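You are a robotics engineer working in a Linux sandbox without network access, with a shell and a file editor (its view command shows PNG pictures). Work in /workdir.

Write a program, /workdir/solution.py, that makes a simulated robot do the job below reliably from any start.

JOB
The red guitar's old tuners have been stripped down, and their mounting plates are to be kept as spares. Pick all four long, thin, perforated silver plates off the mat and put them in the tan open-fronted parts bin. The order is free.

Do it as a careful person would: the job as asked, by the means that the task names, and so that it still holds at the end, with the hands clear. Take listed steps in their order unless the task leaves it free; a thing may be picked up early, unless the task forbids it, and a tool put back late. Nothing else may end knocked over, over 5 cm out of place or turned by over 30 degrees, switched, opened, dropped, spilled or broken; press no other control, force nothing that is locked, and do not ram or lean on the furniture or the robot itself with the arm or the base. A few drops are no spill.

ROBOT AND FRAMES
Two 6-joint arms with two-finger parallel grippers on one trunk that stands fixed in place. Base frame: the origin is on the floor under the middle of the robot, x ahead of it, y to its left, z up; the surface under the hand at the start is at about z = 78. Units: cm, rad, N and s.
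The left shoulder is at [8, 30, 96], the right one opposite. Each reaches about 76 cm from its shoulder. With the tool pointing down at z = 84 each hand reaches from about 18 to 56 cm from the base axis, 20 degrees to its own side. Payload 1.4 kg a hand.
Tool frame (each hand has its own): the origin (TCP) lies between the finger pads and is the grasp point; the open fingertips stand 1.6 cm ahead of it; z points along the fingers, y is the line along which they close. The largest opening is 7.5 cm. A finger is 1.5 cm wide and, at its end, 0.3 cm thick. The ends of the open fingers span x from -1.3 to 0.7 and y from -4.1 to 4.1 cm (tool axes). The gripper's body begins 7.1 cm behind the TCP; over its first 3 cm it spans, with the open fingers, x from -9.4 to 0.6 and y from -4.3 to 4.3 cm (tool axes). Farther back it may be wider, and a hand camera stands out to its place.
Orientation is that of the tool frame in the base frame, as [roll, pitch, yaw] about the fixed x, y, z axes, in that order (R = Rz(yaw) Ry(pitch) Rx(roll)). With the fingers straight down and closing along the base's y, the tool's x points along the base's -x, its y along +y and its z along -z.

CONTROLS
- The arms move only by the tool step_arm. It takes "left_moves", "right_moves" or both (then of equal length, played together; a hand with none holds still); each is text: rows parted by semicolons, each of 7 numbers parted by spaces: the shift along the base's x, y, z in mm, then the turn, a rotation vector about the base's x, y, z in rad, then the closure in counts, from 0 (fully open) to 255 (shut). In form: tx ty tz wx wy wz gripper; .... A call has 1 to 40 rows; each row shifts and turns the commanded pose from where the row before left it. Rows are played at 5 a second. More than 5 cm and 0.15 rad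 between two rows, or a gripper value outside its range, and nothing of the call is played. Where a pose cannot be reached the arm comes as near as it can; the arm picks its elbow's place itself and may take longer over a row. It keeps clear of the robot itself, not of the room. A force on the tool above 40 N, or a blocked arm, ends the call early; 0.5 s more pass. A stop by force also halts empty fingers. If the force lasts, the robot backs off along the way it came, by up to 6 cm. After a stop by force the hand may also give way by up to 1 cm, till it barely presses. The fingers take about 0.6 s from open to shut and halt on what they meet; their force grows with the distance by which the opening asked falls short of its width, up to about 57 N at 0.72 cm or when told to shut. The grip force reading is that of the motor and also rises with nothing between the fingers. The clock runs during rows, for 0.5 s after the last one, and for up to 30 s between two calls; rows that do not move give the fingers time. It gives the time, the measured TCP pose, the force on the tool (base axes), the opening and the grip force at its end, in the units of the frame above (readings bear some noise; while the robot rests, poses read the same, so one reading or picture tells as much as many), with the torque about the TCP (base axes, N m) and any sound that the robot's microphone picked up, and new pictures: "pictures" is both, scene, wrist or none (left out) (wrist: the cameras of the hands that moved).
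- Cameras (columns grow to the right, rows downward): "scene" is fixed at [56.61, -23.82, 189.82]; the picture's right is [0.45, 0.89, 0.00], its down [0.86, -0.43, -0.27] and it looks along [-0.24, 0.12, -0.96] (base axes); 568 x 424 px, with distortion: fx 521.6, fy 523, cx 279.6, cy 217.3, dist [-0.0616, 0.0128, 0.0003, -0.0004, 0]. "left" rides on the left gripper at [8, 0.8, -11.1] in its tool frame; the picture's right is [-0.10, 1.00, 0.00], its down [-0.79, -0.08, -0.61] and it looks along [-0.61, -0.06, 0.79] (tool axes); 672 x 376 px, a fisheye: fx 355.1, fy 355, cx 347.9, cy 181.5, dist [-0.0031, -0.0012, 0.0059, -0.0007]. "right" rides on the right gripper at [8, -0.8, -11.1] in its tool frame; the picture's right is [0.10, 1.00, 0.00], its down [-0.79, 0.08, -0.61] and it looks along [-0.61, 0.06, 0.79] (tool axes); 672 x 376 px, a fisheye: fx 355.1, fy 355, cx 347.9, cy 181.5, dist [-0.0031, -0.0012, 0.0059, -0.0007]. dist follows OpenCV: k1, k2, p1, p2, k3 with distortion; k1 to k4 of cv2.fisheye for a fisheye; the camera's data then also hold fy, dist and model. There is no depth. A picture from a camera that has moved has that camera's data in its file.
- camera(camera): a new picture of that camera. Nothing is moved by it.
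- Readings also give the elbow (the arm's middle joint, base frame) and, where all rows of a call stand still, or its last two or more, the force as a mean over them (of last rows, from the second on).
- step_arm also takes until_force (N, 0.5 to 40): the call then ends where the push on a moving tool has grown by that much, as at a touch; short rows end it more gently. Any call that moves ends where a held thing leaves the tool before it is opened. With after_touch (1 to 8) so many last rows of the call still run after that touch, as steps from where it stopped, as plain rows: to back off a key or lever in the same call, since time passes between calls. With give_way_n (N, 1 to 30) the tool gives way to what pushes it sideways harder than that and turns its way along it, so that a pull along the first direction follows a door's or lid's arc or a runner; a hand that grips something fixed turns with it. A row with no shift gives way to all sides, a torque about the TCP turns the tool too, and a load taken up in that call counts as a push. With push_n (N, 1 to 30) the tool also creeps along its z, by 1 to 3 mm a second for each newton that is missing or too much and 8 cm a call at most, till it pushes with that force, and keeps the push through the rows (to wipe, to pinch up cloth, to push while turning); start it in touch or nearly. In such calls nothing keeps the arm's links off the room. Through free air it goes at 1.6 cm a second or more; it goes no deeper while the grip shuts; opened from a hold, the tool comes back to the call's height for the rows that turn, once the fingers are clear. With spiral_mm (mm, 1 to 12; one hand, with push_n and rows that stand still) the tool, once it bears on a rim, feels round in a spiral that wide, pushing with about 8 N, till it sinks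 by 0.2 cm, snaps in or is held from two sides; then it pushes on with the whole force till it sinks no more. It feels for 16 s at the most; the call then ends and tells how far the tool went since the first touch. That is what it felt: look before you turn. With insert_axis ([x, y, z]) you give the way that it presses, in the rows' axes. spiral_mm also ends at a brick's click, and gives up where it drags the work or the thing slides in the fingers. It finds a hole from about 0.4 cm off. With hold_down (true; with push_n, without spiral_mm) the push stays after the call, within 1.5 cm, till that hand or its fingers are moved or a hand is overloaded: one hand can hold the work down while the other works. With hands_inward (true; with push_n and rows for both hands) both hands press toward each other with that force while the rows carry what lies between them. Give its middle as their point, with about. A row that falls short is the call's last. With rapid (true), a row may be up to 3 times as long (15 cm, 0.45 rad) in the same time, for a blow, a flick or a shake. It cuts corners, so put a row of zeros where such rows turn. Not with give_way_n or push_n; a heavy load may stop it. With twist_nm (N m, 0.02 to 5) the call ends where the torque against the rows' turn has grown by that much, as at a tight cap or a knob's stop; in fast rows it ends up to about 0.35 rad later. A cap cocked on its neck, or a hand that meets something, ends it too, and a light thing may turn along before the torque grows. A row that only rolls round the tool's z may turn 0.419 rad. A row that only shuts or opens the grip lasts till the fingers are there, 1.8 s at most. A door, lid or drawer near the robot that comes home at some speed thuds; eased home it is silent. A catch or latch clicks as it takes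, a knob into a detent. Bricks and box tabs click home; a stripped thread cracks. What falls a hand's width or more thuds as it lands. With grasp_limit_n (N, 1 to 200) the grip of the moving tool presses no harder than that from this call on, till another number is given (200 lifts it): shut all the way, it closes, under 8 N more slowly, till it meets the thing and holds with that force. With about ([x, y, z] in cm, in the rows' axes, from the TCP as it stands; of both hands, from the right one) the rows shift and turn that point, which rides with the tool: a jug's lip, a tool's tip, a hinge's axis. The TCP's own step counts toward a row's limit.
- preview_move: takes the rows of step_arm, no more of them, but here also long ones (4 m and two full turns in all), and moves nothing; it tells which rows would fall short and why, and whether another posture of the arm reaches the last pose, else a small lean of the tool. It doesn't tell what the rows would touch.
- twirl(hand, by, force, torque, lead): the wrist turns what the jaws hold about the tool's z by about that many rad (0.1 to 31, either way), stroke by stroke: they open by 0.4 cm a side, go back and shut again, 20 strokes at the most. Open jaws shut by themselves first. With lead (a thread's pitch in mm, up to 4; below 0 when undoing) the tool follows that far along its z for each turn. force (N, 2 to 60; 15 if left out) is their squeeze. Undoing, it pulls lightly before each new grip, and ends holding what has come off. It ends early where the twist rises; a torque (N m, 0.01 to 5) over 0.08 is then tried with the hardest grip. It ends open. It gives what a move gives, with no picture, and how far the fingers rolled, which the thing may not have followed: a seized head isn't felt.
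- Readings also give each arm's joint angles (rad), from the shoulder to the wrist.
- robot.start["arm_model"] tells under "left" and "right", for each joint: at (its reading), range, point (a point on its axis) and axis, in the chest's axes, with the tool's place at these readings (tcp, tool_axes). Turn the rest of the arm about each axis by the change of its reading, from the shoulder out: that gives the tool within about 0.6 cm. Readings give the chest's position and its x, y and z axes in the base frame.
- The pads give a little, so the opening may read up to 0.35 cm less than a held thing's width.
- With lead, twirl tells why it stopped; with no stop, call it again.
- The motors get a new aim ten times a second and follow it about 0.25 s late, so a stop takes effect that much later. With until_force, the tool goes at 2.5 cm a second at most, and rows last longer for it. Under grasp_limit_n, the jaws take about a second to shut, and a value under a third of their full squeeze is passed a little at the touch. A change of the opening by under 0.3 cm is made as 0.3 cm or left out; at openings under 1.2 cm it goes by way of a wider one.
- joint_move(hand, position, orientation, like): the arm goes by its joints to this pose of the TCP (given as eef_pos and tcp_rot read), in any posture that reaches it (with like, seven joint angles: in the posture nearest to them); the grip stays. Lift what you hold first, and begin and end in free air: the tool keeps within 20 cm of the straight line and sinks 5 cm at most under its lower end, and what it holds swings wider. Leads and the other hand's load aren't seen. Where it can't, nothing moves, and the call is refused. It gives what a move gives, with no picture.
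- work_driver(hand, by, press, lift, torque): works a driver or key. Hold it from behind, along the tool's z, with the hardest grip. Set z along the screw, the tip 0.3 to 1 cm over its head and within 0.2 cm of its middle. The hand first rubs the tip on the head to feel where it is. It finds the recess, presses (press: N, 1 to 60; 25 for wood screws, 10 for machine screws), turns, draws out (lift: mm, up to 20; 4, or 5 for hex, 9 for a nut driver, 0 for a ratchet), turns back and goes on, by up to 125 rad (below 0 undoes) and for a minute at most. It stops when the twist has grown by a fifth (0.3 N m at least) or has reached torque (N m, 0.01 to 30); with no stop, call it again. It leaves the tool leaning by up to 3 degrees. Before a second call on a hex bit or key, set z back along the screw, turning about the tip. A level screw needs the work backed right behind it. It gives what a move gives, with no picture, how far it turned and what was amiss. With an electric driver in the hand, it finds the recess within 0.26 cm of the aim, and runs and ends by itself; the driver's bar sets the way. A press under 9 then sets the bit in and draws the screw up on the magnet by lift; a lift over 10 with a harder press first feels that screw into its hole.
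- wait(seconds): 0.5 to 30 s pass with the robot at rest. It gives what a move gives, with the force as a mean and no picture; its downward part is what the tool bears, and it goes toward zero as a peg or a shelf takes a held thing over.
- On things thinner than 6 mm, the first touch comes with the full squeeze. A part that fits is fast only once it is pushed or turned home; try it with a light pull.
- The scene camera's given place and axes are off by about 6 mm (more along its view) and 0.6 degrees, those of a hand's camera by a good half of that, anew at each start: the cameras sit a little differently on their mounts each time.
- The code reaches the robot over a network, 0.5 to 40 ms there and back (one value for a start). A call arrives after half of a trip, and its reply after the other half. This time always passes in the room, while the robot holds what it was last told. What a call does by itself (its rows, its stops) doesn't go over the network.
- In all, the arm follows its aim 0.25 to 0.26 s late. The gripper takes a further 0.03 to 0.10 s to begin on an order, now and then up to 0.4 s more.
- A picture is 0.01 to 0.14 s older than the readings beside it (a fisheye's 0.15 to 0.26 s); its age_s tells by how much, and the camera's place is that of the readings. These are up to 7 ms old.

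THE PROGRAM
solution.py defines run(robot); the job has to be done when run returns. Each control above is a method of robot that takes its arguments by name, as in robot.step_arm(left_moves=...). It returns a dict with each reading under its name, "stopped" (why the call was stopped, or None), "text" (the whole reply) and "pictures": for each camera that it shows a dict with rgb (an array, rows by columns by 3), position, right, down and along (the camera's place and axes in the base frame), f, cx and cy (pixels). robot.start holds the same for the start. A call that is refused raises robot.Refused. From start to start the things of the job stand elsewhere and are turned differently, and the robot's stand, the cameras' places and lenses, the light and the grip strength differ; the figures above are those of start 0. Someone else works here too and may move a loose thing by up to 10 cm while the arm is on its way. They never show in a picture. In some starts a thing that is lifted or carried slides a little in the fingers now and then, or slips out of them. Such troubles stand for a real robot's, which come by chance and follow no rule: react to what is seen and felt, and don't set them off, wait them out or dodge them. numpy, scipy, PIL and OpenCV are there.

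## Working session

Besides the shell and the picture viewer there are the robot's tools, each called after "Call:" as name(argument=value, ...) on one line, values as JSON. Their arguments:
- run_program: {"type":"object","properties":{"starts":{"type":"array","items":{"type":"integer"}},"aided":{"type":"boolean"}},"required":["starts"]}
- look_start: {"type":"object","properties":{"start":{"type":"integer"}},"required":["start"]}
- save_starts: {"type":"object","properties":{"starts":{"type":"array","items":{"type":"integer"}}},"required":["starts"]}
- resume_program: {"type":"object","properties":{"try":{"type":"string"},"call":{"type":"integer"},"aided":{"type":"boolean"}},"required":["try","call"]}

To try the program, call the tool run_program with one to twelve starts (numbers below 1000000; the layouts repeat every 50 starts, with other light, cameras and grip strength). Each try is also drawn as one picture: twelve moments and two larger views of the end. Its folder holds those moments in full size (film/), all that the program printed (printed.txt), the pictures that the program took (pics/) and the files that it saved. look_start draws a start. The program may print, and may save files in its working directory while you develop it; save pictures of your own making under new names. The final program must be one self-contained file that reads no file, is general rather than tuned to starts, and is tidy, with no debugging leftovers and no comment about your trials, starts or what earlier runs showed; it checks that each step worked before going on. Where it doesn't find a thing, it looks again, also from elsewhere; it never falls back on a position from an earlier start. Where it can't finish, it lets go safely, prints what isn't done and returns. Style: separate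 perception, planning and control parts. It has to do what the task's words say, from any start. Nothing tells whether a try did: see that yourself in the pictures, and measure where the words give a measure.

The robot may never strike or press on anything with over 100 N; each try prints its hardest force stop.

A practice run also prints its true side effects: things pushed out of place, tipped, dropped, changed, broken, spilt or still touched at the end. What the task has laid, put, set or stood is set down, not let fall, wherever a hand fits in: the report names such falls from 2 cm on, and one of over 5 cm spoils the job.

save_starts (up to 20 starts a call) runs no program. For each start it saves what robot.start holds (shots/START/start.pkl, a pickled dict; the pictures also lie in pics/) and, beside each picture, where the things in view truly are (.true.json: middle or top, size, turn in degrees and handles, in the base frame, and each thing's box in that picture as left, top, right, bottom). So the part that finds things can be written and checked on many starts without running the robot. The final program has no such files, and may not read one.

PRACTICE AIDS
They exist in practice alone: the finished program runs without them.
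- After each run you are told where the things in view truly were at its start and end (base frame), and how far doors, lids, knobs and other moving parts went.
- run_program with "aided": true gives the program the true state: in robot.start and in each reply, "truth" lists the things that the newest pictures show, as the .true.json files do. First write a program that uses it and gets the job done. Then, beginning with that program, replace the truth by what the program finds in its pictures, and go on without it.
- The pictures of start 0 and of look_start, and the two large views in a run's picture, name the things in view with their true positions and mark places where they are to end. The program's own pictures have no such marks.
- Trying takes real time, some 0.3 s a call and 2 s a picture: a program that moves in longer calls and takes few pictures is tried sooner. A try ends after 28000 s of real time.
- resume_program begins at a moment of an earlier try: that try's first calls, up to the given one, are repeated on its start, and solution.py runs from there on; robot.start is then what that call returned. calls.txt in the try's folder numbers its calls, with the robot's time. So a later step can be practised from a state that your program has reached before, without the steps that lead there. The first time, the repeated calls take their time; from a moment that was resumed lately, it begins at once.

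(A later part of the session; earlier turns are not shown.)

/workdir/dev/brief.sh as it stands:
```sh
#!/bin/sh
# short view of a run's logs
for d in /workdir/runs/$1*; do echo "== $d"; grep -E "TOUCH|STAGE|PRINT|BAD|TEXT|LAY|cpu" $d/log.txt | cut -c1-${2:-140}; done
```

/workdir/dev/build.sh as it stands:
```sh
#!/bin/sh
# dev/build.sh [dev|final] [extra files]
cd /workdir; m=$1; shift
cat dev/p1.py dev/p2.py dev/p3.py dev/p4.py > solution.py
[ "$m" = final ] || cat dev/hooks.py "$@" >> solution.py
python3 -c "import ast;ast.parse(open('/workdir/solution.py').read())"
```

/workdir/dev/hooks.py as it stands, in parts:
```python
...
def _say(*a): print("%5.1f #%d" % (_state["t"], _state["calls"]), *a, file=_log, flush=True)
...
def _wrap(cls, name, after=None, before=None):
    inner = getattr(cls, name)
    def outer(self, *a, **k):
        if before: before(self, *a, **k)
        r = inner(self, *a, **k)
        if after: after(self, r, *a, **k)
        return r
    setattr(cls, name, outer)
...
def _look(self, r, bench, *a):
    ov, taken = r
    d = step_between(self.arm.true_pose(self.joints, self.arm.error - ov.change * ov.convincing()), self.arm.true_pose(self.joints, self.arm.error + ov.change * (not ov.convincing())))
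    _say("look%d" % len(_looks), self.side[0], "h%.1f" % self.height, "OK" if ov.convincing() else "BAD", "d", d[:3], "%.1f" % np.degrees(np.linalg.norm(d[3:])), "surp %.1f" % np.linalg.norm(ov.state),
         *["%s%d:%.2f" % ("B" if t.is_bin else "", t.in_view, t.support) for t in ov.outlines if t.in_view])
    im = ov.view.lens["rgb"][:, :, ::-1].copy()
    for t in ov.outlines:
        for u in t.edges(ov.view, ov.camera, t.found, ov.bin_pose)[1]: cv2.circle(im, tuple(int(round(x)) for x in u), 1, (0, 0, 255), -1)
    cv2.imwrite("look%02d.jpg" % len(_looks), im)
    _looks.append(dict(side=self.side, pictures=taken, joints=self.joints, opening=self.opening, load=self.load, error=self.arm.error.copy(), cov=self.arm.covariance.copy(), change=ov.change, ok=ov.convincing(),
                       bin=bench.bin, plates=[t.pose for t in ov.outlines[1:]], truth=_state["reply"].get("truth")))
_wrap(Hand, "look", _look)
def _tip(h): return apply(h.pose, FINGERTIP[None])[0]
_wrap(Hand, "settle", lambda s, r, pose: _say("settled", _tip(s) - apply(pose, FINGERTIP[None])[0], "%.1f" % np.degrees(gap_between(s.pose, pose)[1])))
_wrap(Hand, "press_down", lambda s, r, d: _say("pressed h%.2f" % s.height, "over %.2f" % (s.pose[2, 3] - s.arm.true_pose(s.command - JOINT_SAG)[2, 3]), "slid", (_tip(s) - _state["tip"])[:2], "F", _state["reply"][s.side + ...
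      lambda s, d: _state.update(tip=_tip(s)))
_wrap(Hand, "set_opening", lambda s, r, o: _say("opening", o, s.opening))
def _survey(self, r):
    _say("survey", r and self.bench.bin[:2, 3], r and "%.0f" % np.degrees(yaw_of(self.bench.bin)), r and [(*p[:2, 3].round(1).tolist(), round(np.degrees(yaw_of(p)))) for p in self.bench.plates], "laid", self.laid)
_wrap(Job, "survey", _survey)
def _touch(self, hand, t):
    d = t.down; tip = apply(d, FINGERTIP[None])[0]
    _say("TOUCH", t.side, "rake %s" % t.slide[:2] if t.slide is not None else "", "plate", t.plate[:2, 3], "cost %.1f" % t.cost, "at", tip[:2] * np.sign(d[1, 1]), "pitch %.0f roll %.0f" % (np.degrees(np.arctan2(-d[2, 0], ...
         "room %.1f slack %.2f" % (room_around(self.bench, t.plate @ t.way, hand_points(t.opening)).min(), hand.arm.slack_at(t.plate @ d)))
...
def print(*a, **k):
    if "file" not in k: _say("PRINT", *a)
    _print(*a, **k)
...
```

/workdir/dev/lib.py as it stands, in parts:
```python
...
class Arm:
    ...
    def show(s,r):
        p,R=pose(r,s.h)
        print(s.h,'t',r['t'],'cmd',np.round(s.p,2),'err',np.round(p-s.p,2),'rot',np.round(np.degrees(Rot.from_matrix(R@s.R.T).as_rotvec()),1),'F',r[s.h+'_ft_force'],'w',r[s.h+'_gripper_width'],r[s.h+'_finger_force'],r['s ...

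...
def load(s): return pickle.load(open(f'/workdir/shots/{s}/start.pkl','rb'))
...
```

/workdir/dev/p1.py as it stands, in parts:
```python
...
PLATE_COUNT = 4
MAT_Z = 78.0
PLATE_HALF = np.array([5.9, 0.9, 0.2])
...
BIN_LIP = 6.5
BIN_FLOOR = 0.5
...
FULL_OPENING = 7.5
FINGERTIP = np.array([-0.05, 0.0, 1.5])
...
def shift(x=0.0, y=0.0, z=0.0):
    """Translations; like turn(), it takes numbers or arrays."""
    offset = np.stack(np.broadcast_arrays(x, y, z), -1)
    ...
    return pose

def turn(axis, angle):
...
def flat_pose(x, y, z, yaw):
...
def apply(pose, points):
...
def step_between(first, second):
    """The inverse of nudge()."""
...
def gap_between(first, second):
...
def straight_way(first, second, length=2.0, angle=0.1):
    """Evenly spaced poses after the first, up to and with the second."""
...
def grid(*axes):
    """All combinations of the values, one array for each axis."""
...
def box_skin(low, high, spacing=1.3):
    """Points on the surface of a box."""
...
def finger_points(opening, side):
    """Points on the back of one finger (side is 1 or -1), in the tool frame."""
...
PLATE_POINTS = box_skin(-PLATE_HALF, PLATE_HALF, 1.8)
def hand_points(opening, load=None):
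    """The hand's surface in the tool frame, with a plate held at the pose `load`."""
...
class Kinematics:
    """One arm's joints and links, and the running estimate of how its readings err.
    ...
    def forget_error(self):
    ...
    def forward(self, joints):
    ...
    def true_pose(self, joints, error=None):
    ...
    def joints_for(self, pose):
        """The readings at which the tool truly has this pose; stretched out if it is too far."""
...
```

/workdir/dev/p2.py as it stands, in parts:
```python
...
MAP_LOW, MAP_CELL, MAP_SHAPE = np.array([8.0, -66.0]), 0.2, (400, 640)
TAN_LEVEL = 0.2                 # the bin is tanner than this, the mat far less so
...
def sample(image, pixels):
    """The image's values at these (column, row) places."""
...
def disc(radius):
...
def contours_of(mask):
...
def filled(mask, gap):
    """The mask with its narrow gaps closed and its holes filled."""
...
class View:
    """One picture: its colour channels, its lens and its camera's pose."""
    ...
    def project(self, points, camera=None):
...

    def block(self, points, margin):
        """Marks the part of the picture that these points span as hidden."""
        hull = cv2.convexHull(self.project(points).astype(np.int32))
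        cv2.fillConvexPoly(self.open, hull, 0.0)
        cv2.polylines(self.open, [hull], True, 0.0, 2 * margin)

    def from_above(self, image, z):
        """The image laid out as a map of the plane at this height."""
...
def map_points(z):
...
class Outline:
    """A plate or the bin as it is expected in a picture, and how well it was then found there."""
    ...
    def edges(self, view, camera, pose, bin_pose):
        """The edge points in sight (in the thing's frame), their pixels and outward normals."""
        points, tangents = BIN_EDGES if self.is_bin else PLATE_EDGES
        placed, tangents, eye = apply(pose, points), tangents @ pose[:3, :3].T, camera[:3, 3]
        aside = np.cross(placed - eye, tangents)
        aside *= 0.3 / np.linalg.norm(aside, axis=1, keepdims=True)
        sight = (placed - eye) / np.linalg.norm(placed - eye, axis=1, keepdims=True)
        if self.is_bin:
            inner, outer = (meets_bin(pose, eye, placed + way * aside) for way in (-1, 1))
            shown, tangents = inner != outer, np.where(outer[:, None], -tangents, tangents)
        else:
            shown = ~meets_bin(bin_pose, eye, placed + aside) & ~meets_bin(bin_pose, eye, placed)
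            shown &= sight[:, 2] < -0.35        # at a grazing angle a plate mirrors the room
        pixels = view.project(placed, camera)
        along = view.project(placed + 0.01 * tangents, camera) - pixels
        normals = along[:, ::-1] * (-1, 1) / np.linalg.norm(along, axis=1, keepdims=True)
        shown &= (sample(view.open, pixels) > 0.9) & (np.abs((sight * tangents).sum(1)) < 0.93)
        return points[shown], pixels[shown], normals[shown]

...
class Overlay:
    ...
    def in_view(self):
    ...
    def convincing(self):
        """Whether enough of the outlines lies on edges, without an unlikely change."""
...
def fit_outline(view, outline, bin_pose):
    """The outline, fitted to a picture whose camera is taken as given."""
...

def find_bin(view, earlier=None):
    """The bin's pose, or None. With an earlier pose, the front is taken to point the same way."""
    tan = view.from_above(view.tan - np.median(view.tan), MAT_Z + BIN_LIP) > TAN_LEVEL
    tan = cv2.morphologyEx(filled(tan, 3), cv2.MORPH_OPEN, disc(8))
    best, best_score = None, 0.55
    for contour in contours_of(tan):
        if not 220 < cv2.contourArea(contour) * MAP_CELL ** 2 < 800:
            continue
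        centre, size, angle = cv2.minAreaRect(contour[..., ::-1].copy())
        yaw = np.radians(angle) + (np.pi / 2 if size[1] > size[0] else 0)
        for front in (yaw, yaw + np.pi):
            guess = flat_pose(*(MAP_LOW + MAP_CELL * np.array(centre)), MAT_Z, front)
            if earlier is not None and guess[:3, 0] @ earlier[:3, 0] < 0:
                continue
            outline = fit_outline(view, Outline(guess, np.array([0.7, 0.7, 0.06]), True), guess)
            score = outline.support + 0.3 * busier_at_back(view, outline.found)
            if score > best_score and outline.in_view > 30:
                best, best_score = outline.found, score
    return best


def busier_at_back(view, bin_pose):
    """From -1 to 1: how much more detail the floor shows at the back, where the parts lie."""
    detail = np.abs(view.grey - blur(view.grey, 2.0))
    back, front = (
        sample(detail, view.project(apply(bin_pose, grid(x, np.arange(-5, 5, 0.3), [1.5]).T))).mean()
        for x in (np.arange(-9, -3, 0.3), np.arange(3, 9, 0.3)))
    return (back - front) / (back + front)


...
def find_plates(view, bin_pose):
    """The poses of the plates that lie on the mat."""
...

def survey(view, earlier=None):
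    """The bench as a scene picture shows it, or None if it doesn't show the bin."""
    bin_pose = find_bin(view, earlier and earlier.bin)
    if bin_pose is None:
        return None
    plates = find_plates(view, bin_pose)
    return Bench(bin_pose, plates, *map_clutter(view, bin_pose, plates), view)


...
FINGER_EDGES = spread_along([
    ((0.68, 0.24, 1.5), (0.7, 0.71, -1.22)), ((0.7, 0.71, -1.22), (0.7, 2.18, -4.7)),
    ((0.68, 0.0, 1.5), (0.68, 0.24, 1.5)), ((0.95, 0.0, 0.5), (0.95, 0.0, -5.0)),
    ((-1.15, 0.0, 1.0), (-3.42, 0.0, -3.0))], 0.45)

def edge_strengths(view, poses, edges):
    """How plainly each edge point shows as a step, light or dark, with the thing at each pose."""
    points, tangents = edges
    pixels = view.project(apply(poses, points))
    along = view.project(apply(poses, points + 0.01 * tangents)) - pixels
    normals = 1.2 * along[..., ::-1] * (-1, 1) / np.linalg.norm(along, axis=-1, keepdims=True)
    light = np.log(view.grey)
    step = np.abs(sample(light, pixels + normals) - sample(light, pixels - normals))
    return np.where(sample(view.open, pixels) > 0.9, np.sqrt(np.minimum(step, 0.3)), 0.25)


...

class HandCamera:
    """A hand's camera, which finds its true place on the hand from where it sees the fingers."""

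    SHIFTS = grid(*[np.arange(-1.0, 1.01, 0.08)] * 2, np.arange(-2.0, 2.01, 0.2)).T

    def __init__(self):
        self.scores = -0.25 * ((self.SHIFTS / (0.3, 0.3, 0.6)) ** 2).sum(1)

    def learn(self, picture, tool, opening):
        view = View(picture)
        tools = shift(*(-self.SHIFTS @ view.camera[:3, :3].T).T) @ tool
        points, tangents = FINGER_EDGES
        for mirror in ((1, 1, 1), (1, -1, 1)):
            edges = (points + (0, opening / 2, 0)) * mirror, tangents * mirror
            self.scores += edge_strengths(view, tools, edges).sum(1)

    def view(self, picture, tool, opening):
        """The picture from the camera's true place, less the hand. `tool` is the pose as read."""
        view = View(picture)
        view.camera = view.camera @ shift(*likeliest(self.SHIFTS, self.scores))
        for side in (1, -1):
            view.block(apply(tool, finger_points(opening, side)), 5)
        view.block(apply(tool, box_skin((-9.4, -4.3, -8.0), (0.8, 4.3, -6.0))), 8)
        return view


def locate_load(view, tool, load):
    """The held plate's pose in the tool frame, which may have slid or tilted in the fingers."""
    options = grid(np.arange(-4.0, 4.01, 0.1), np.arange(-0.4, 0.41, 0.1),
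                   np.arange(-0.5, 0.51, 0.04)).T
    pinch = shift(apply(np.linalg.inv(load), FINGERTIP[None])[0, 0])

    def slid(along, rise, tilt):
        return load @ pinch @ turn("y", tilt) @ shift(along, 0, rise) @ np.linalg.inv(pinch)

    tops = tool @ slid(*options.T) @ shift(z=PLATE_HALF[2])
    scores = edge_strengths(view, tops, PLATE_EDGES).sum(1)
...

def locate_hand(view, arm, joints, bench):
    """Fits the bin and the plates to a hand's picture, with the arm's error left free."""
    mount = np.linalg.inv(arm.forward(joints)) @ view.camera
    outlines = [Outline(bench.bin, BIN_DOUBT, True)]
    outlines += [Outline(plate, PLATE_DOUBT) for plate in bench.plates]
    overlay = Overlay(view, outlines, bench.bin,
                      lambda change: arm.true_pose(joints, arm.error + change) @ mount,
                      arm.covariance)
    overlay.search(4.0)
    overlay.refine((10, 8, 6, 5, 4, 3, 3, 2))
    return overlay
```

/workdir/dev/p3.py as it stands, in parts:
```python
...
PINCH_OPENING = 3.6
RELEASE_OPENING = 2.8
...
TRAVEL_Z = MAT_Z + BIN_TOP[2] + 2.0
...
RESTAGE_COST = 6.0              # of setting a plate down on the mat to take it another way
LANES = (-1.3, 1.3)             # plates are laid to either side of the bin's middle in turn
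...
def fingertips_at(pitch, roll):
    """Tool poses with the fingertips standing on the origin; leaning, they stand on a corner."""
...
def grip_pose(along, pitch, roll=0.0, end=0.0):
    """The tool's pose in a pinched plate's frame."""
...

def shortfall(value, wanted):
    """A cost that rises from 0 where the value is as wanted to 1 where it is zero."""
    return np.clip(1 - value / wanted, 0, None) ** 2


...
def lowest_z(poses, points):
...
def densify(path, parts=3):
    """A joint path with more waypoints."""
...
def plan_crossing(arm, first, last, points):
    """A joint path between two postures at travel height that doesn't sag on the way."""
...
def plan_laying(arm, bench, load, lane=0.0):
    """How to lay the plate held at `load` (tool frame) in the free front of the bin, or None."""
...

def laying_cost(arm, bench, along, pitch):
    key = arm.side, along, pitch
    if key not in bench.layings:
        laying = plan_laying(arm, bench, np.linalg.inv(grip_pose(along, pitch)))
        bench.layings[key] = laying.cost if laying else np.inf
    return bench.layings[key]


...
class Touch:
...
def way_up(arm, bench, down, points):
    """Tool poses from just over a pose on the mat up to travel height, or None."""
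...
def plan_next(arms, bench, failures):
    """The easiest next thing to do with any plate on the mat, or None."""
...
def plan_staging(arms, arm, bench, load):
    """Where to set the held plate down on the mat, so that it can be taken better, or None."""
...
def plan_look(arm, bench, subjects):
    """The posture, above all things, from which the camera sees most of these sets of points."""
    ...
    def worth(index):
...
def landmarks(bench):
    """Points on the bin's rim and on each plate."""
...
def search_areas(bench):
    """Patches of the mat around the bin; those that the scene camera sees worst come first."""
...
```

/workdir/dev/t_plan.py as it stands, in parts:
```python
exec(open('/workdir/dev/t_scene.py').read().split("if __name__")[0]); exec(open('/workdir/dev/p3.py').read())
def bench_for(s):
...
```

View /workdir/dev/a.png

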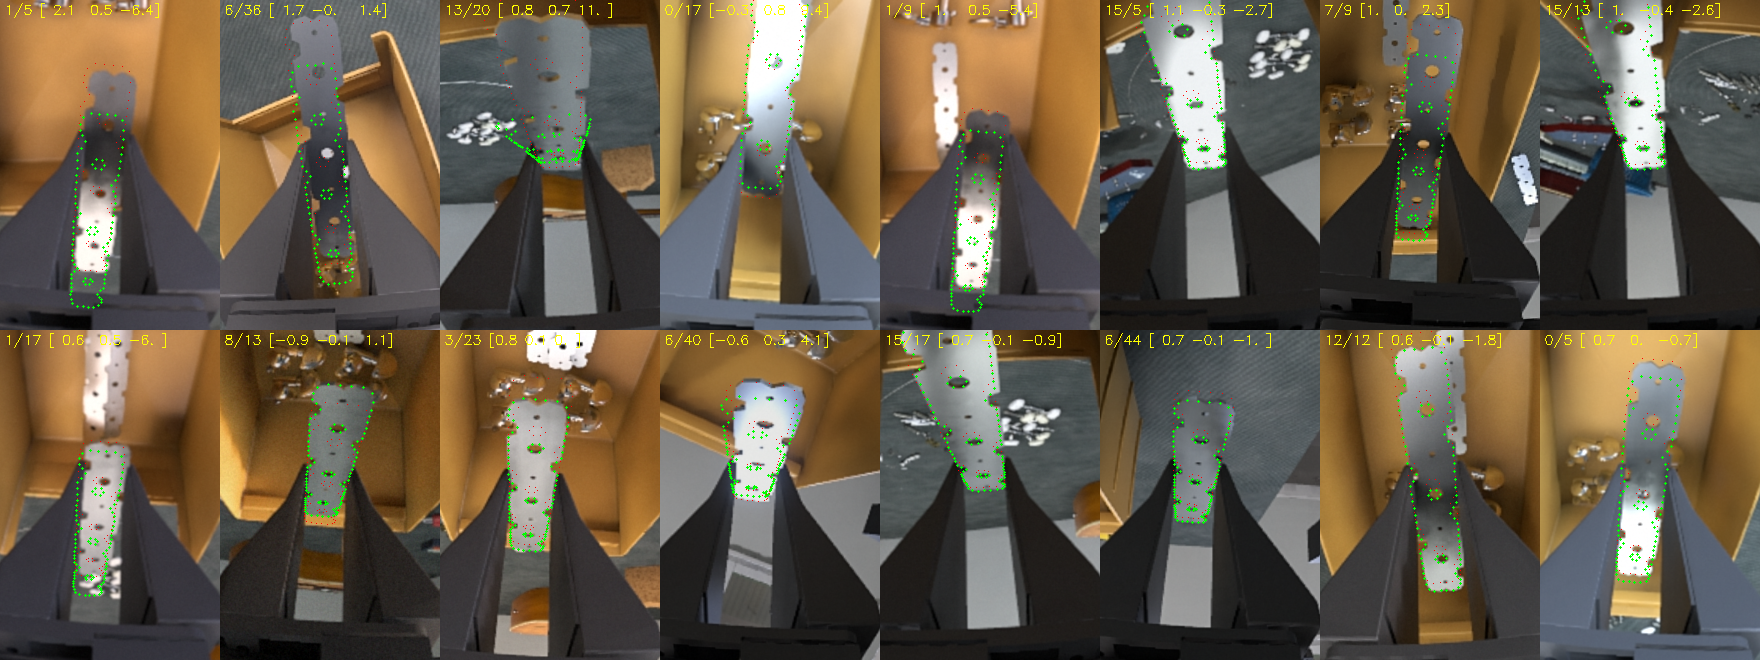

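```bash
cd /workdir
python3 - <<'E'
s = open("dev/p2.py").read()
a = s.index("def edge_strengths("); b = s.index("def locate_hand(")
s = s[:a] + '''class HandCamera:
    """A hand's camera, which finds its true place on the hand from where it sees the fingers.

    `tool` is always the tool's pose as read, since the picture's own pose is reckoned from that.
    """

    SHIFTS = grid(*[np.arange(-1.0, 1.01, 0.08)] * 2, np.arange(-2.0, 2.01, 0.2)).T

    def __init__(self):
        self.scores = -0.25 * ((self.SHIFTS / (0.3, 0.3, 0.6)) ** 2).sum(1)

    def learn(self, picture, tool, opening):
        """Scores each shift of the camera by how plainly the fingers' edges then show."""
        view = View(picture)
        light, shifts = np.log(view.grey), self.SHIFTS @ view.camera[:3, :3].T
        points, tangents = FINGER_EDGES[0] + (0, opening / 2, 0), FINGER_EDGES[1]
        for finger in (tool, tool @ np.diag([1, -1, 1, 1])):
            normals = 1.2 * view.normals(apply(finger, points), tangents @ finger[:3, :3].T)
            pixels = view.project(apply(finger, points) - shifts[:, None])
            step = np.abs(sample(light, pixels + normals) - sample(light, pixels - normals))
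            self.scores += np.sqrt(np.minimum(step, 0.3)).sum(1)

    def view(self, picture, tool, opening, load):
        """The picture from the camera's true place, less the hand and its load."""
        view = View(picture)
        weights = np.exp(self.scores - self.scores.max())
        view.camera = view.camera @ shift(*weights @ self.SHIFTS / weights.sum())
        for side in (1, -1):
            view.block(apply(tool, finger_points(opening, side)), 8)
        view.block(apply(tool, box_skin((-9.4, -4.3, -8.0), (0.8, 4.3, -6.0))), 10)
        if load is not None:
            view.block(apply(tool @ load, PLATE_POINTS), 12)
        return view


''' + s[b:]
s = s.replace('''    def block(self, points, margin):''', '''    def normals(self, points, tangents, camera=None):
        """Unit vectors in the picture, across edges that run through the points this way."""
        along = self.project(points + 0.01 * tangents, camera) - self.project(points, camera)
        return along[:, ::-1] * (-1, 1) / np.linalg.norm(along, axis=1, keepdims=True)

    def block(self, points, margin):''')
s = s.replace('''        pixels = view.project(placed, camera)
        along = view.project(placed + 0.01 * tangents, camera) - pixels
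        normals = along[:, ::-1] * (-1, 1) / np.linalg.norm(along, axis=1, keepdims=True)
''', '''        pixels, normals = view.project(placed, camera), view.normals(placed, tangents, camera)
''')
a = s.index("def find_bin("); b = s.index("def busier_at_back(")
s = s[:a] + '''def tan_patches(view):
    """Poses that the bin may have, two for each tan patch of about its size."""
    tan = view.from_above(view.tan - np.median(view.tan), MAT_Z + BIN_LIP) > TAN_LEVEL
    tan = cv2.morphologyEx(filled(tan, 3), cv2.MORPH_OPEN, disc(8))
    for contour in contours_of(tan):
        if 220 < cv2.contourArea(contour) * MAP_CELL ** 2 < 800:
            centre, size, angle = cv2.minAreaRect(contour[..., ::-1].copy())
            yaw = np.radians(angle) + (np.pi / 2 if size[1] > size[0] else 0)
            for front in (yaw, yaw + np.pi):
                yield flat_pose(*(MAP_LOW + MAP_CELL * np.array(centre)), MAT_Z, front)


def find_bin(view, hint=None):
    """The bin's pose, or None. A hint is a rough pose, with the front the right way round."""
    outlines = [Outline(guess, np.array([0.7, 0.7, 0.06]), True) for guess in tan_patches(view)
                if hint is None or guess[:, 0] @ hint[:, 0] > 0]
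    if hint is not None:
        outlines.append(Outline(hint, np.array([1.5, 1.5, 0.06]), True))
    best, best_score = None, 0.55
    for outline in outlines:
        fit_outline(view, outline, outline.pose)
        score = outline.support + 0.3 * busier_at_back(view, outline.found)
        if score > best_score and outline.in_view > 30:
            best, best_score = outline.found, score
    return best


''' + s[b:]
s = s.replace('''def survey(view, earlier=None):''', '''def survey(view, bin_hint):''').replace("find_bin(view, earlier and earlier.bin)", "find_bin(view, bin_hint)")
open("dev/p2.py","w").write(s)
E
cat > dev/p4.py <<'E'


# =============================================================================
# Control
# =============================================================================

JOINT_FRICTION = np.array([0.003, 0.011, 0.009, 0.006, 0.006, 0.005])   # how far each joint trails
JOINT_SAG = np.array([0.0, 0.002, -0.007, 0.002, 0.0, 0.0])
PARKED = np.array([-1.4, 0.1, 1.7, 0.85, np.pi / 2, 0.0])       # swung outward, clear of the bench
ASIDE = np.array([-0.3, 0.25, 1.6, 0.95, np.pi / 2, 0.0])       # out of view, but over the mat
LOOKOUTS = np.array([(swing, 0.2, 0.9, 1.45, np.pi / 2, 0.0) for swing in (0.3, -0.2)])
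FAST, CAREFUL, SLOW = (3.0, 0.12), (1.2, 0.06), (0.5, 0.03)     # cm and rad a row
LONGEST_ROW = (4.5, 0.14)
ROWS_PER_CALL = 40
HELD_WIDTHS = (1.4, 2.1)
MOST_ROUNDS = 30


class Setback(Exception):
    """A step didn't work, so the hand withdraws and the bench is looked at anew."""


class Hand:
    """Moves one arm and its fingers, and keeps track of where they truly are."""

    def __init__(self, robot, side):
        self.robot, self.side = robot, side
        self.arm, self.camera = Kinematics(robot.start, side), HandCamera()
        self.read(robot.start)
        self.command = self.last_look = self.joints
        self.asked_opening = self.opening
        self.load = None            # the held plate's pose in the tool frame
        self.located = False        # whether a look has shown how the arm's readings err
        self.setbacks = 0           # in a row

    def read(self, reply):
        self.joints = np.delete(reply[f"{self.side}_joint angles"], 2)
        self.opening = reply[f"{self.side}_gripper_width"]
        picture = reply["pictures"].get(self.side)
        if picture and not self.holds_plate():
            self.camera.learn(picture, self.arm.forward(self.joints), self.opening)

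    @property
    def pose(self):
        return self.arm.true_pose(self.joints)

    @property
    def points(self):
        return hand_points(self.opening, self.load)

    @property
    def height(self):
        """How far the lowest point of the hand or its load is over the mat."""
        return lowest_z(self.pose, self.points) - MAT_Z

    @property
    def lead(self):
        """How far the command is ahead of the joints, of what friction can hold back."""
        limit = 1.6 * JOINT_FRICTION
        return np.clip(self.command - self.joints - JOINT_SAG, -limit, limit)

    def holds_plate(self):
        return HELD_WIDTHS[0] < self.opening < HELD_WIDTHS[1]

    # ---- Moving -------------------------------------------------------------

    def rows_for(self, commands):
        """The text of the rows that lead from the present command through these."""
        closure = round(255 * (1 - min(self.asked_opening / FULL_OPENING, 1)))
        poses = self.arm.forward(np.vstack([self.command, commands]))
        steps = [step_between(*pair) * (10, 10, 10, 1, 1, 1) for pair in zip(poses, poses[1:])]
        return "; ".join(" ".join(f"{value:.5f}" for value in step) + f" {closure}"
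                         for step in steps)

    def play(self, commands, **options):
        """Plays a row for each of these joint commands, or more where one would be too long."""
        path = np.vstack([self.command, np.clip(commands, self.arm.low, self.arm.high - 0.005)])
        counts = self.row_counts(path, LONGEST_ROW).astype(int) + 1
        commands = np.vstack([np.linspace(first, last, count + 1)[1:]
                              for first, last, count in zip(path, path[1:], counts)])
        for start in range(0, len(commands), ROWS_PER_CALL):
            part = commands[start:start + ROWS_PER_CALL]
            reply = self.robot.step_arm(**{f"{self.side}_moves": self.rows_for(part)}, **options)
            self.read(reply)
            trouble = reply["stopped"]
            if not trouble and np.abs(part[-1] - self.joints).max() > 0.12:
                trouble = "the arm fell short of its aim"
            self.command = self.joints if trouble else part[-1]
            if self.load is not None and not self.holds_plate():
                self.load, trouble = None, "the plate has left the fingers"
            if trouble:
                raise Setback(trouble)
        return reply

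    def row_counts(self, path, pace):
        """How many rows, at this pace, each step of a joint path is worth."""
        poses = self.arm.forward(path)
        return np.array([max(np.divide(gap_between(*pair), pace))
                         for pair in zip(poses, poses[1:])])

    def follow(self, path, pace):
        """Goes through these joint readings, aiming ahead by as much as friction holds back."""
        path = densify(np.vstack([self.joints, path]), 8)
        progress = np.r_[0, np.cumsum(self.row_counts(path, pace) + 1e-6)]
        stops = np.linspace(0, progress[-1], int(progress[-1]) + 2)
        path = np.stack([np.interp(stops, progress, q) for q in path.T], 1)
        lead, commands = self.lead, []
        for joints, move in zip(path[1:], np.diff(path, axis=0)):
            lead = np.clip(lead + 3 * move, np.minimum(lead, -JOINT_FRICTION),
                           np.maximum(lead, JOINT_FRICTION))
            commands.append(joints + JOINT_SAG + lead)
        self.play(commands)

    def go(self, poses, pace):
        self.follow(self.arm.joints_for(np.reshape(poses, (-1, 4, 4))), pace)

    def rebase(self):
        """In free air the command must lie near the readings, whatever rows have fallen short."""
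        self.command = self.joints + JOINT_SAG + self.lead

    def cross_to(self, joints):
        """Goes to a posture through the free air above the bin."""
        self.rebase()
        if np.abs(joints - self.joints).max() > 0.03:
            self.follow(plan_crossing(self.arm, self.joints, joints, self.points), FAST)

    def settle(self, pose):
        """Brings the tool to this pose as nearly as friction lets it."""
        tips = shift(*FINGERTIP)
        for _ in range(4):
            distance, angle = gap_between(self.pose @ tips, pose @ tips)
            if distance < 0.22 and angle < 0.025:
                return
            self.go(pose, SLOW)
        if gap_between(self.pose @ tips, pose @ tips)[0] > 0.8:
            raise Setback("the fingertips don't come to their place")

    def press_down(self, expected_drop):
        """Lowers the tool until it bears lightly on something, about this far below."""
        start = self.pose
        self.go([shift(z=-share * expected_drop) @ start for share in (0.5, 1.0)], SLOW)
        for _ in range(7):
            before = self.pose
            self.play([self.command + self.arm.joints_for(shift(z=-0.4) @ before) - self.joints])
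            is_low = start[2, 3] - before[2, 3] > expected_drop - 0.7
            if is_low and before[2, 3] - self.pose[2, 3] < 0.17:
                return
        if start[2, 3] - self.pose[2, 3] > expected_drop + 1.5:
            raise Setback("nothing was felt under the hand")

    def set_opening(self, opening):
        self.asked_opening = opening
        self.play([self.command] * 3)

    # ---- Looking ------------------------------------------------------------

    def take_views(self):
        """Holds still in free air, and gives this hand's view and the scene camera's."""
        pictures = self.play([self.command] * 2, pictures="both")["pictures"]
        self.rebase()
        tool = self.arm.forward(self.joints)
        return (self.camera.view(pictures[self.side], tool, self.opening, self.load),
                View(pictures["scene"]))

    def look(self, bench):
        """Makes sure that the bin is in its place, corrects the arm's error, and gives the fit."""
        view, scene = self.take_views()
        if bin_has_moved(bench, scene):
            raise Setback("the bin has been moved")
        travel = np.clip(np.abs(self.joints - self.last_look).max(), 0.15, 1.0)
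        self.arm.covariance = self.arm.covariance + travel * np.diag(self.arm.ERROR_DRIFT ** 2)
        self.last_look = self.joints
        overlay = locate_hand(view, self.arm, self.joints, bench)
        if overlay.convincing():
            self.arm.error = self.arm.error + overlay.change
            self.arm.covariance = overlay.covariance
            view.camera, self.located = overlay.camera, True
        return overlay


class Job:
    """Takes the plates one by one, with both hands parked and a new survey between the steps."""

    def __init__(self, robot):
        self.robot = robot
        self.hands = {side: Hand(robot, side) for side in ("left", "right")}
        self.arms = [hand.arm for hand in self.hands.values()]
        self.bench = self.bin_hint = None
        self.laid = 0
        self.failures = []          # (side, tool pose) of touches that got no plate into the bin
        self.way_out = None         # the tool poses by which the working hand came down

    # ---- The job as a whole -------------------------------------------------

    def run(self):
        """Does the job. Gives None, or the reason why it isn't finished."""
        for hand in self.hands.values():
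            self.attempt(self.rise, hand)
        for hand in self.hands.values():
            if self.survey_thoroughly():
                self.attempt(self.calibrate, hand)
        for round_number in itertools.count():
            if not self.survey_thoroughly():
                return "the bin can't be found"
            if not self.bench.plates and self.laid >= PLATE_COUNT:
                return None
            if round_number == MOST_ROUNDS:
                return "too many attempts have failed"
            touch = plan_next(self.arms, self.bench, self.failures)
            if touch is None and self.laid + len(self.bench.plates) < PLATE_COUNT:
                self.search()
                touch = plan_next(self.arms, self.bench, self.failures)
            if touch is None:
                return "no hand gets at the rest" if self.bench.plates else "no more are found"
            self.work_on(touch)

    def work_on(self, touch):
        hand, laid_before = self.hands[touch.side], self.laid
        worked = self.attempt(self.fetch if touch.slide is None else self.rake, hand, touch)
        if self.laid == laid_before:
            self.failures.append((touch.side, touch.plate @ touch.down))
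        hand.setbacks = 0 if worked else hand.setbacks + 1
        if hand.setbacks >= 3 and self.survey():
            self.attempt(self.calibrate, hand)

    def attempt(self, step, hand, *arguments):
        """Runs a step, then parks the hand, whatever came of it. Tells whether the step worked."""
        try:
            step(hand, *arguments)
            return True
        except (Setback, self.robot.Refused) as setback:
            print(f"{hand.side} hand: {setback}")
            return False
        finally:
            self.withdraw(hand)

    def withdraw(self, hand):
        """Lets go of any plate on the mat or in the bin, climbs out and parks."""
        for _ in range(4):
            try:
                if hand.load is not None:
                    self.set_down_anyhow(hand)
                self.climb_out(hand)
                hand.cross_to(PARKED)
                return
            except (Setback, self.robot.Refused) as setback:
                print(f"{hand.side} hand, withdrawing: {setback}")

    def rise(self, hand):
        hand.asked_opening = PINCH_OPENING
        hand.go(shift(z=max(TRAVEL_Z - MAT_Z + 1.5 - hand.height, 0.0)) @ hand.pose, FAST)

    # ---- Looking ------------------------------------------------------------

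    def survey(self):
        """Renews the bench from a scene picture, and tells whether that showed the bin."""
        bench = survey(View(self.robot.camera(camera="scene")["pictures"]["scene"]), self.bin_hint)
        if bench:
            self.bench, self.bin_hint = bench, bench.bin
        return bench is not None

    def survey_thoroughly(self):
        """Like survey(), but the hands' cameras help to find the bin where it doesn't show."""
        for posture, hand in itertools.product(LOOKOUTS, self.hands.values()):
            if self.survey():
                return True
            self.attempt(self.look_for_bin, hand, posture)
        return self.survey()

    def look_for_bin(self, hand, posture):
        hand.cross_to(posture)
        self.bin_hint = find_bin(hand.take_views()[0])

    def calibrate(self, hand):
        """Finds out afresh how this arm's readings err, from a good view of the bench."""
        hand.arm.forget_error()
        hand.located, hand.setbacks = False, 0
        subjects = landmarks(self.bench)
        for choice in (subjects, subjects[:1] + subjects[2::2], subjects[:1] + subjects[3::2]):
            hand.cross_to(plan_look(hand.arm, self.bench, choice))
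            if hand.look(self.bench).convincing():
                return
        raise Setback("its camera doesn't show the bench as expected")

    def search(self):
        """Looks around the bin with the hands' cameras until one finds a plate."""
        known = len(self.bench.plates)
        for area in search_areas(self.bench):
            self.attempt(self.inspect, self.hands["left" if area[:, 1].mean() > 0 else "right"], area)
            if len(self.bench.plates) > known:
                return

    def inspect(self, hand, area):
        hand.cross_to(plan_look(hand.arm, self.bench, [area] * 4 + landmarks(self.bench)[:1]))
        for plate in find_plates(hand.look(self.bench).view, self.bench.bin):
            if all(gap_between(plate, other)[0] > 2.0 for other in self.bench.plates):
                self.bench.plates.append(plate)

    def track_plate(self, hand, index):
        """Takes a look, and updates the plate that the hand is going for. Gives its pose."""
        overlay = hand.look(self.bench)
        outline = overlay.outlines[1 + index]
        if outline.in_view >= 25 and outline.support < 0.45:
            raise Setback("the plate isn't where it was")
        if overlay.convincing():
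            self.bench.plates[index] = outline.found
        elif overlay.in_view() >= 40 or not hand.located:
            raise Setback("the bench doesn't look as it did")
        return self.bench.plates[index]

    # ---- Steps --------------------------------------------------------------

    def go_down(self, hand, touch):
        """Brings the fingertips onto the mat at the plate, following it by the hand's camera."""
        index = next(k for k, plate in enumerate(self.bench.plates)
                     if np.allclose(plate, touch.plate))
        hand.asked_opening = touch.opening
        hand.cross_to(hand.arm.joints_for(touch.plate @ touch.way[-1]))
        heights = touch.way[:, 2, 3] - touch.way[0, 2, 3]
        hover = max(1, np.argmin(np.abs(heights - 4.5)))
        for stretch in (slice(hover, None), slice(hover)):
            self.way_out = self.track_plate(hand, index) @ touch.way
            hand.go(self.way_out[stretch][::-1], CAREFUL)
        self.way_out = self.track_plate(hand, index) @ touch.way
        hand.settle(self.way_out[0])
        hand.press_down(hand.height)
        return self.bench.plates.pop(index)

    def climb_out(self, hand):
        """Goes back up to travel height by the way that the hand came down."""
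        if self.way_out is not None:
            above = self.way_out[self.way_out[:, 2, 3] > hand.pose[2, 3] + 0.3]
            if len(above):
                hand.go(above, CAREFUL)
            self.way_out = None

    def rake(self, hand, touch):
        """Slides a plate along the mat with shut fingertips."""
        slide = self.go_down(hand, touch)[:3, :3] @ touch.slide
        pressing = hand.pose[2, 3] - hand.arm.true_pose(hand.command - JOINT_SAG)[2, 3]
        start = shift(z=-max(pressing - 0.4, 0.4)) @ hand.pose
        try:
            hand.go(straight_way(start, shift(*slide) @ start, 1.0), SLOW)
        finally:
            way = way_up(hand.arm, self.bench, shift(*-0.05 * slide) @ hand.pose, hand.points)
            self.way_out = self.way_out if way is None else way

    def fetch(self, hand, touch):
        """Pinches a plate, and lays it in the bin or, if this grip won't do, nearer to hand."""
        plate = self.go_down(hand, touch)
        hand.set_opening(0.0)
        if not hand.holds_plate():
            hand.set_opening(PINCH_OPENING)
            raise Setback("the fingers closed without the plate")
        hand.load = pinched_load(plate, hand.pose)
        self.climb_out(hand)
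        laying = choose_laying(hand.arm, self.bench, hand.load, self.laid)
        cost = laying.cost if laying else np.inf
        staging = cost > RESTAGE_COST + 1.0 and plan_staging(self.arms, hand.arm, self.bench,
                                                             hand.load)
        if staging and staging.cost < cost + 2.0:
            self.stage(hand, staging)
        elif laying:
            self.lay(hand, laying)
        else:
            raise Setback("there is no way into the bin with this grip")

    def carry_to(self, hand, way):
        """Carries the plate to the top of a way down, and takes a look there."""
        hand.cross_to(hand.arm.joints_for(way[-1]))
        hand.look(self.bench)
        self.way_out = way

    def lay(self, hand, laying):
        """Lays the held plate on the bin's floor, or on the plates that lie there."""
        way = self.bench.bin @ laying.way
        self.carry_to(hand, way)
        heights = lowest_z(way, hand.points) - MAT_Z - BIN_FLOOR
        hand.go([*way[heights > 2.6][::-1], shift(z=2.0) @ way[0]], CAREFUL)
        stack = 2 * PLATE_HALF[2] * min(self.laid // len(LANES), 1)
        self.laid += 1              # from here on, the plate ends in the bin even if it slips
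        self.put_down(hand, hand.height - BIN_FLOOR - stack)

    def stage(self, hand, touch):
        """Sets the held plate down at a chosen place on the mat."""
        self.carry_to(hand, touch.plate @ touch.way)
        hand.go(self.way_out[::-1], CAREFUL)
        self.put_down(hand, hand.height)

    def put_down(self, hand, drop):
        hand.press_down(drop)
        hand.load = None
        hand.set_opening(RELEASE_OPENING)
        hand.go(shift(z=1.2) @ hand.pose, SLOW)

    def set_down_anyhow(self, hand):
        """Sets a held plate down after a setback: right there if it is low, else on free mat."""
        if hand.height > 2.5:
            self.climb_out(hand)
            hand.cross_to(ASIDE)
            self.survey()
            staging = plan_staging(self.arms, hand.arm, self.bench, hand.load)
            if staging:
                self.stage(hand, staging)
                return
            self.way_out = hand.pose[None]
        self.put_down(hand, hand.height)


def run(robot):
    job = Job(robot)
    trouble = job.run()
    if trouble:
        print(f"Not done: {job.laid} of {PLATE_COUNT} plates were laid in the bin, and {trouble}.")
    else:
        print("All four plates were laid in the bin, and none is left on the mat.")
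E
python3 - <<'E'
s = open("/workdir/dev/p3.py").read()
s = s.replace('''def shortfall(value, wanted):''', '''def pinched_load(plate, tool):
    """The plate's pose in the tool frame, once the fingers have squared it up between them."""
    tool = np.linalg.inv(plate) @ tool
    if tool[1, 1] < 0:
        tool = turn("z", np.pi) @ tool
    pitch = np.arctan2(-tool[2, 0], -tool[2, 2])
    along = (tool @ np.linalg.inv(fingertips_at(pitch, 0.0)))[0, 3]
    return np.linalg.inv(grip_pose(along, pitch))


def shortfall(value, wanted):''')
s = s.replace('''def laying_cost(arm''', '''def choose_laying(arm, bench, load, laid):
    """A laying in the next lane, else wherever there is one, or None."""
    lane = LANES[laid % len(LANES)]
    layings = (plan_laying(arm, bench, load, y) for y in (lane, 0.0, -lane))
    return next(filter(None, layings), None)


def laying_cost(arm''')
open("/workdir/dev/p3.py","w").write(s)
h = open("/workdir/dev/hooks.py").read()
h = h.replace('''    ov, taken = r
''', '''    ov, taken = r, _state["reply"]["pictures"]
''').replace('''"surp %.1f" % np.linalg.norm(ov.state),''', '''"surp %.1f" % np.linalg.norm(ov.state), "mount", self.camera.SHIFTS[np.argmax(self.camera.scores)],''')
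h = h.replace("_wrap(Hand, \"look\", _look)", '''_wrap(Hand, "look", _look)
def _rebase(self):
    off = self.command - self.joints - JOINT_SAG - self.lead
    if np.abs(off).max() > 0.006: _say("rebase", off * 100)
_wrap(Hand, "rebase", None, _rebase)
_moved = bin_has_moved
def bin_has_moved(bench, view):
    before, now = (seen.from_above(seen.tan - np.median(seen.tan), MAT_Z + BIN_LIP) for seen in (bench.view, view))
    near = np.linalg.norm(map_points(MAT_Z) - bench.bin[:3, 3], axis=-1) < 28
    area = ((now > TAN_LEVEL + 0.08) & (cv2.dilate(filled(before > TAN_LEVEL, 3), disc(2)) == 0) & near).sum() * MAP_CELL ** 2
    if area > 0.3: _say("FRESH %.1f" % area)
    return _moved(bench, view)''')
open("/workdir/dev/hooks.py","w").write(h)
E
sed -i 's/PRINT|BAD|TEXT/PRINT|BAD|FRESH|TEXT/' dev/brief.sh; cat dev/t_plan.py | head -50; dev/build.sh dev
```

```text
exec(open('/workdir/dev/t_scene.py').read().split("if __name__")[0]); exec(open('/workdir/dev/p3.py').read())
def bench_for(s):
    st=lib.load(s); T=lib.truth(s); f=glob.glob('/workdir/runs/006_start%d/park.pkl'%(s+50))
    pic=pickle.load(open(f[0],'rb'))['pictures']['scene'] if f else st['pictures']['scene']
    b=survey(View(pic)); TT=T+lib.truth(s,'left')+lib.truth(s,'right')
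    for t in TT:
        if t['name']=='tuner plate' and not any(np.linalg.norm(p[:2,3]-t['centre'][:2])<4 for p in b.plates): b.plates.append(flat_pose(*t['centre'],np.radians(t['yaw'])))
    if not f: b.bulky_room[:]=9; b.bare_room[:]=9
    return b,[Kinematics(st,h) for h in('left','right')]
def describe(t,b):
    if t is None: return 'NONE'
    d=t.down; tip=apply(d,FINGERTIP[None])[0]; flip=-d[0,0] if t.slide is None else 1
    pitch=np.degrees(np.arctan2(-d[2,0],-d[2,2]))
    if t.slide is not None: return '%s RAKE c%.1f at %s by %s lean %s room %.1f'%(t.side[0],t.cost,tip[:2].round(1),t.slide[:2].round(1),np.degrees([-d[:2,2]@t.slide[:2]/np.linalg.norm(t.slide),np.arctan2(-d[2,0],-d[2,2]),d[2,1]]).round(),room_around(b,(t.plate@d)[None],hand_points(t.opening))[0])
    return '%s%s c%.1f s%.1f p%.0f room%.1f'%(t.side[0],'' if t.slide is None else ' RAKE',t.cost,tip[0]*np.sign(flip),pitch,room_around(b,(t.plate@d)[None],hand_points(t.opening))[0])
if __name__=='__main__':
  for s in map(int,sys.argv[1:]):
    b,arms=bench_for(s); t0=time.time(); o=[]
    for k,p in enumerate(b.plates):
        ot=b.plates[:k]+b.plates[k+1:]; t=plan_pinch(arms,b,p,ot); txt=describe(t,b)
        if t is None or t.cost>6.5: txt+=' / '+describe(plan_rake(arms,b,p,ot),b)
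        if t is not None:
            arm=arms[t.side=='right']; L=plan_laying(arm,b,np.linalg.inv(t.down))
            if L is None or L.cost>RESTAGE_COST:
                g=plan_staging(arms,arm,replace(b,plates=ot),np.linalg.inv(t.down)); txt+=' STAGE '+(str(g.plate[:2,3])+' -> '+describe(plan_pinch(arms,b,g.plate,ot),b) if g else 'NONE')
        o.append(txt)
    print(s,' | '.join(o),'%.0fs'%(time.time()-t0),flush=True)
```

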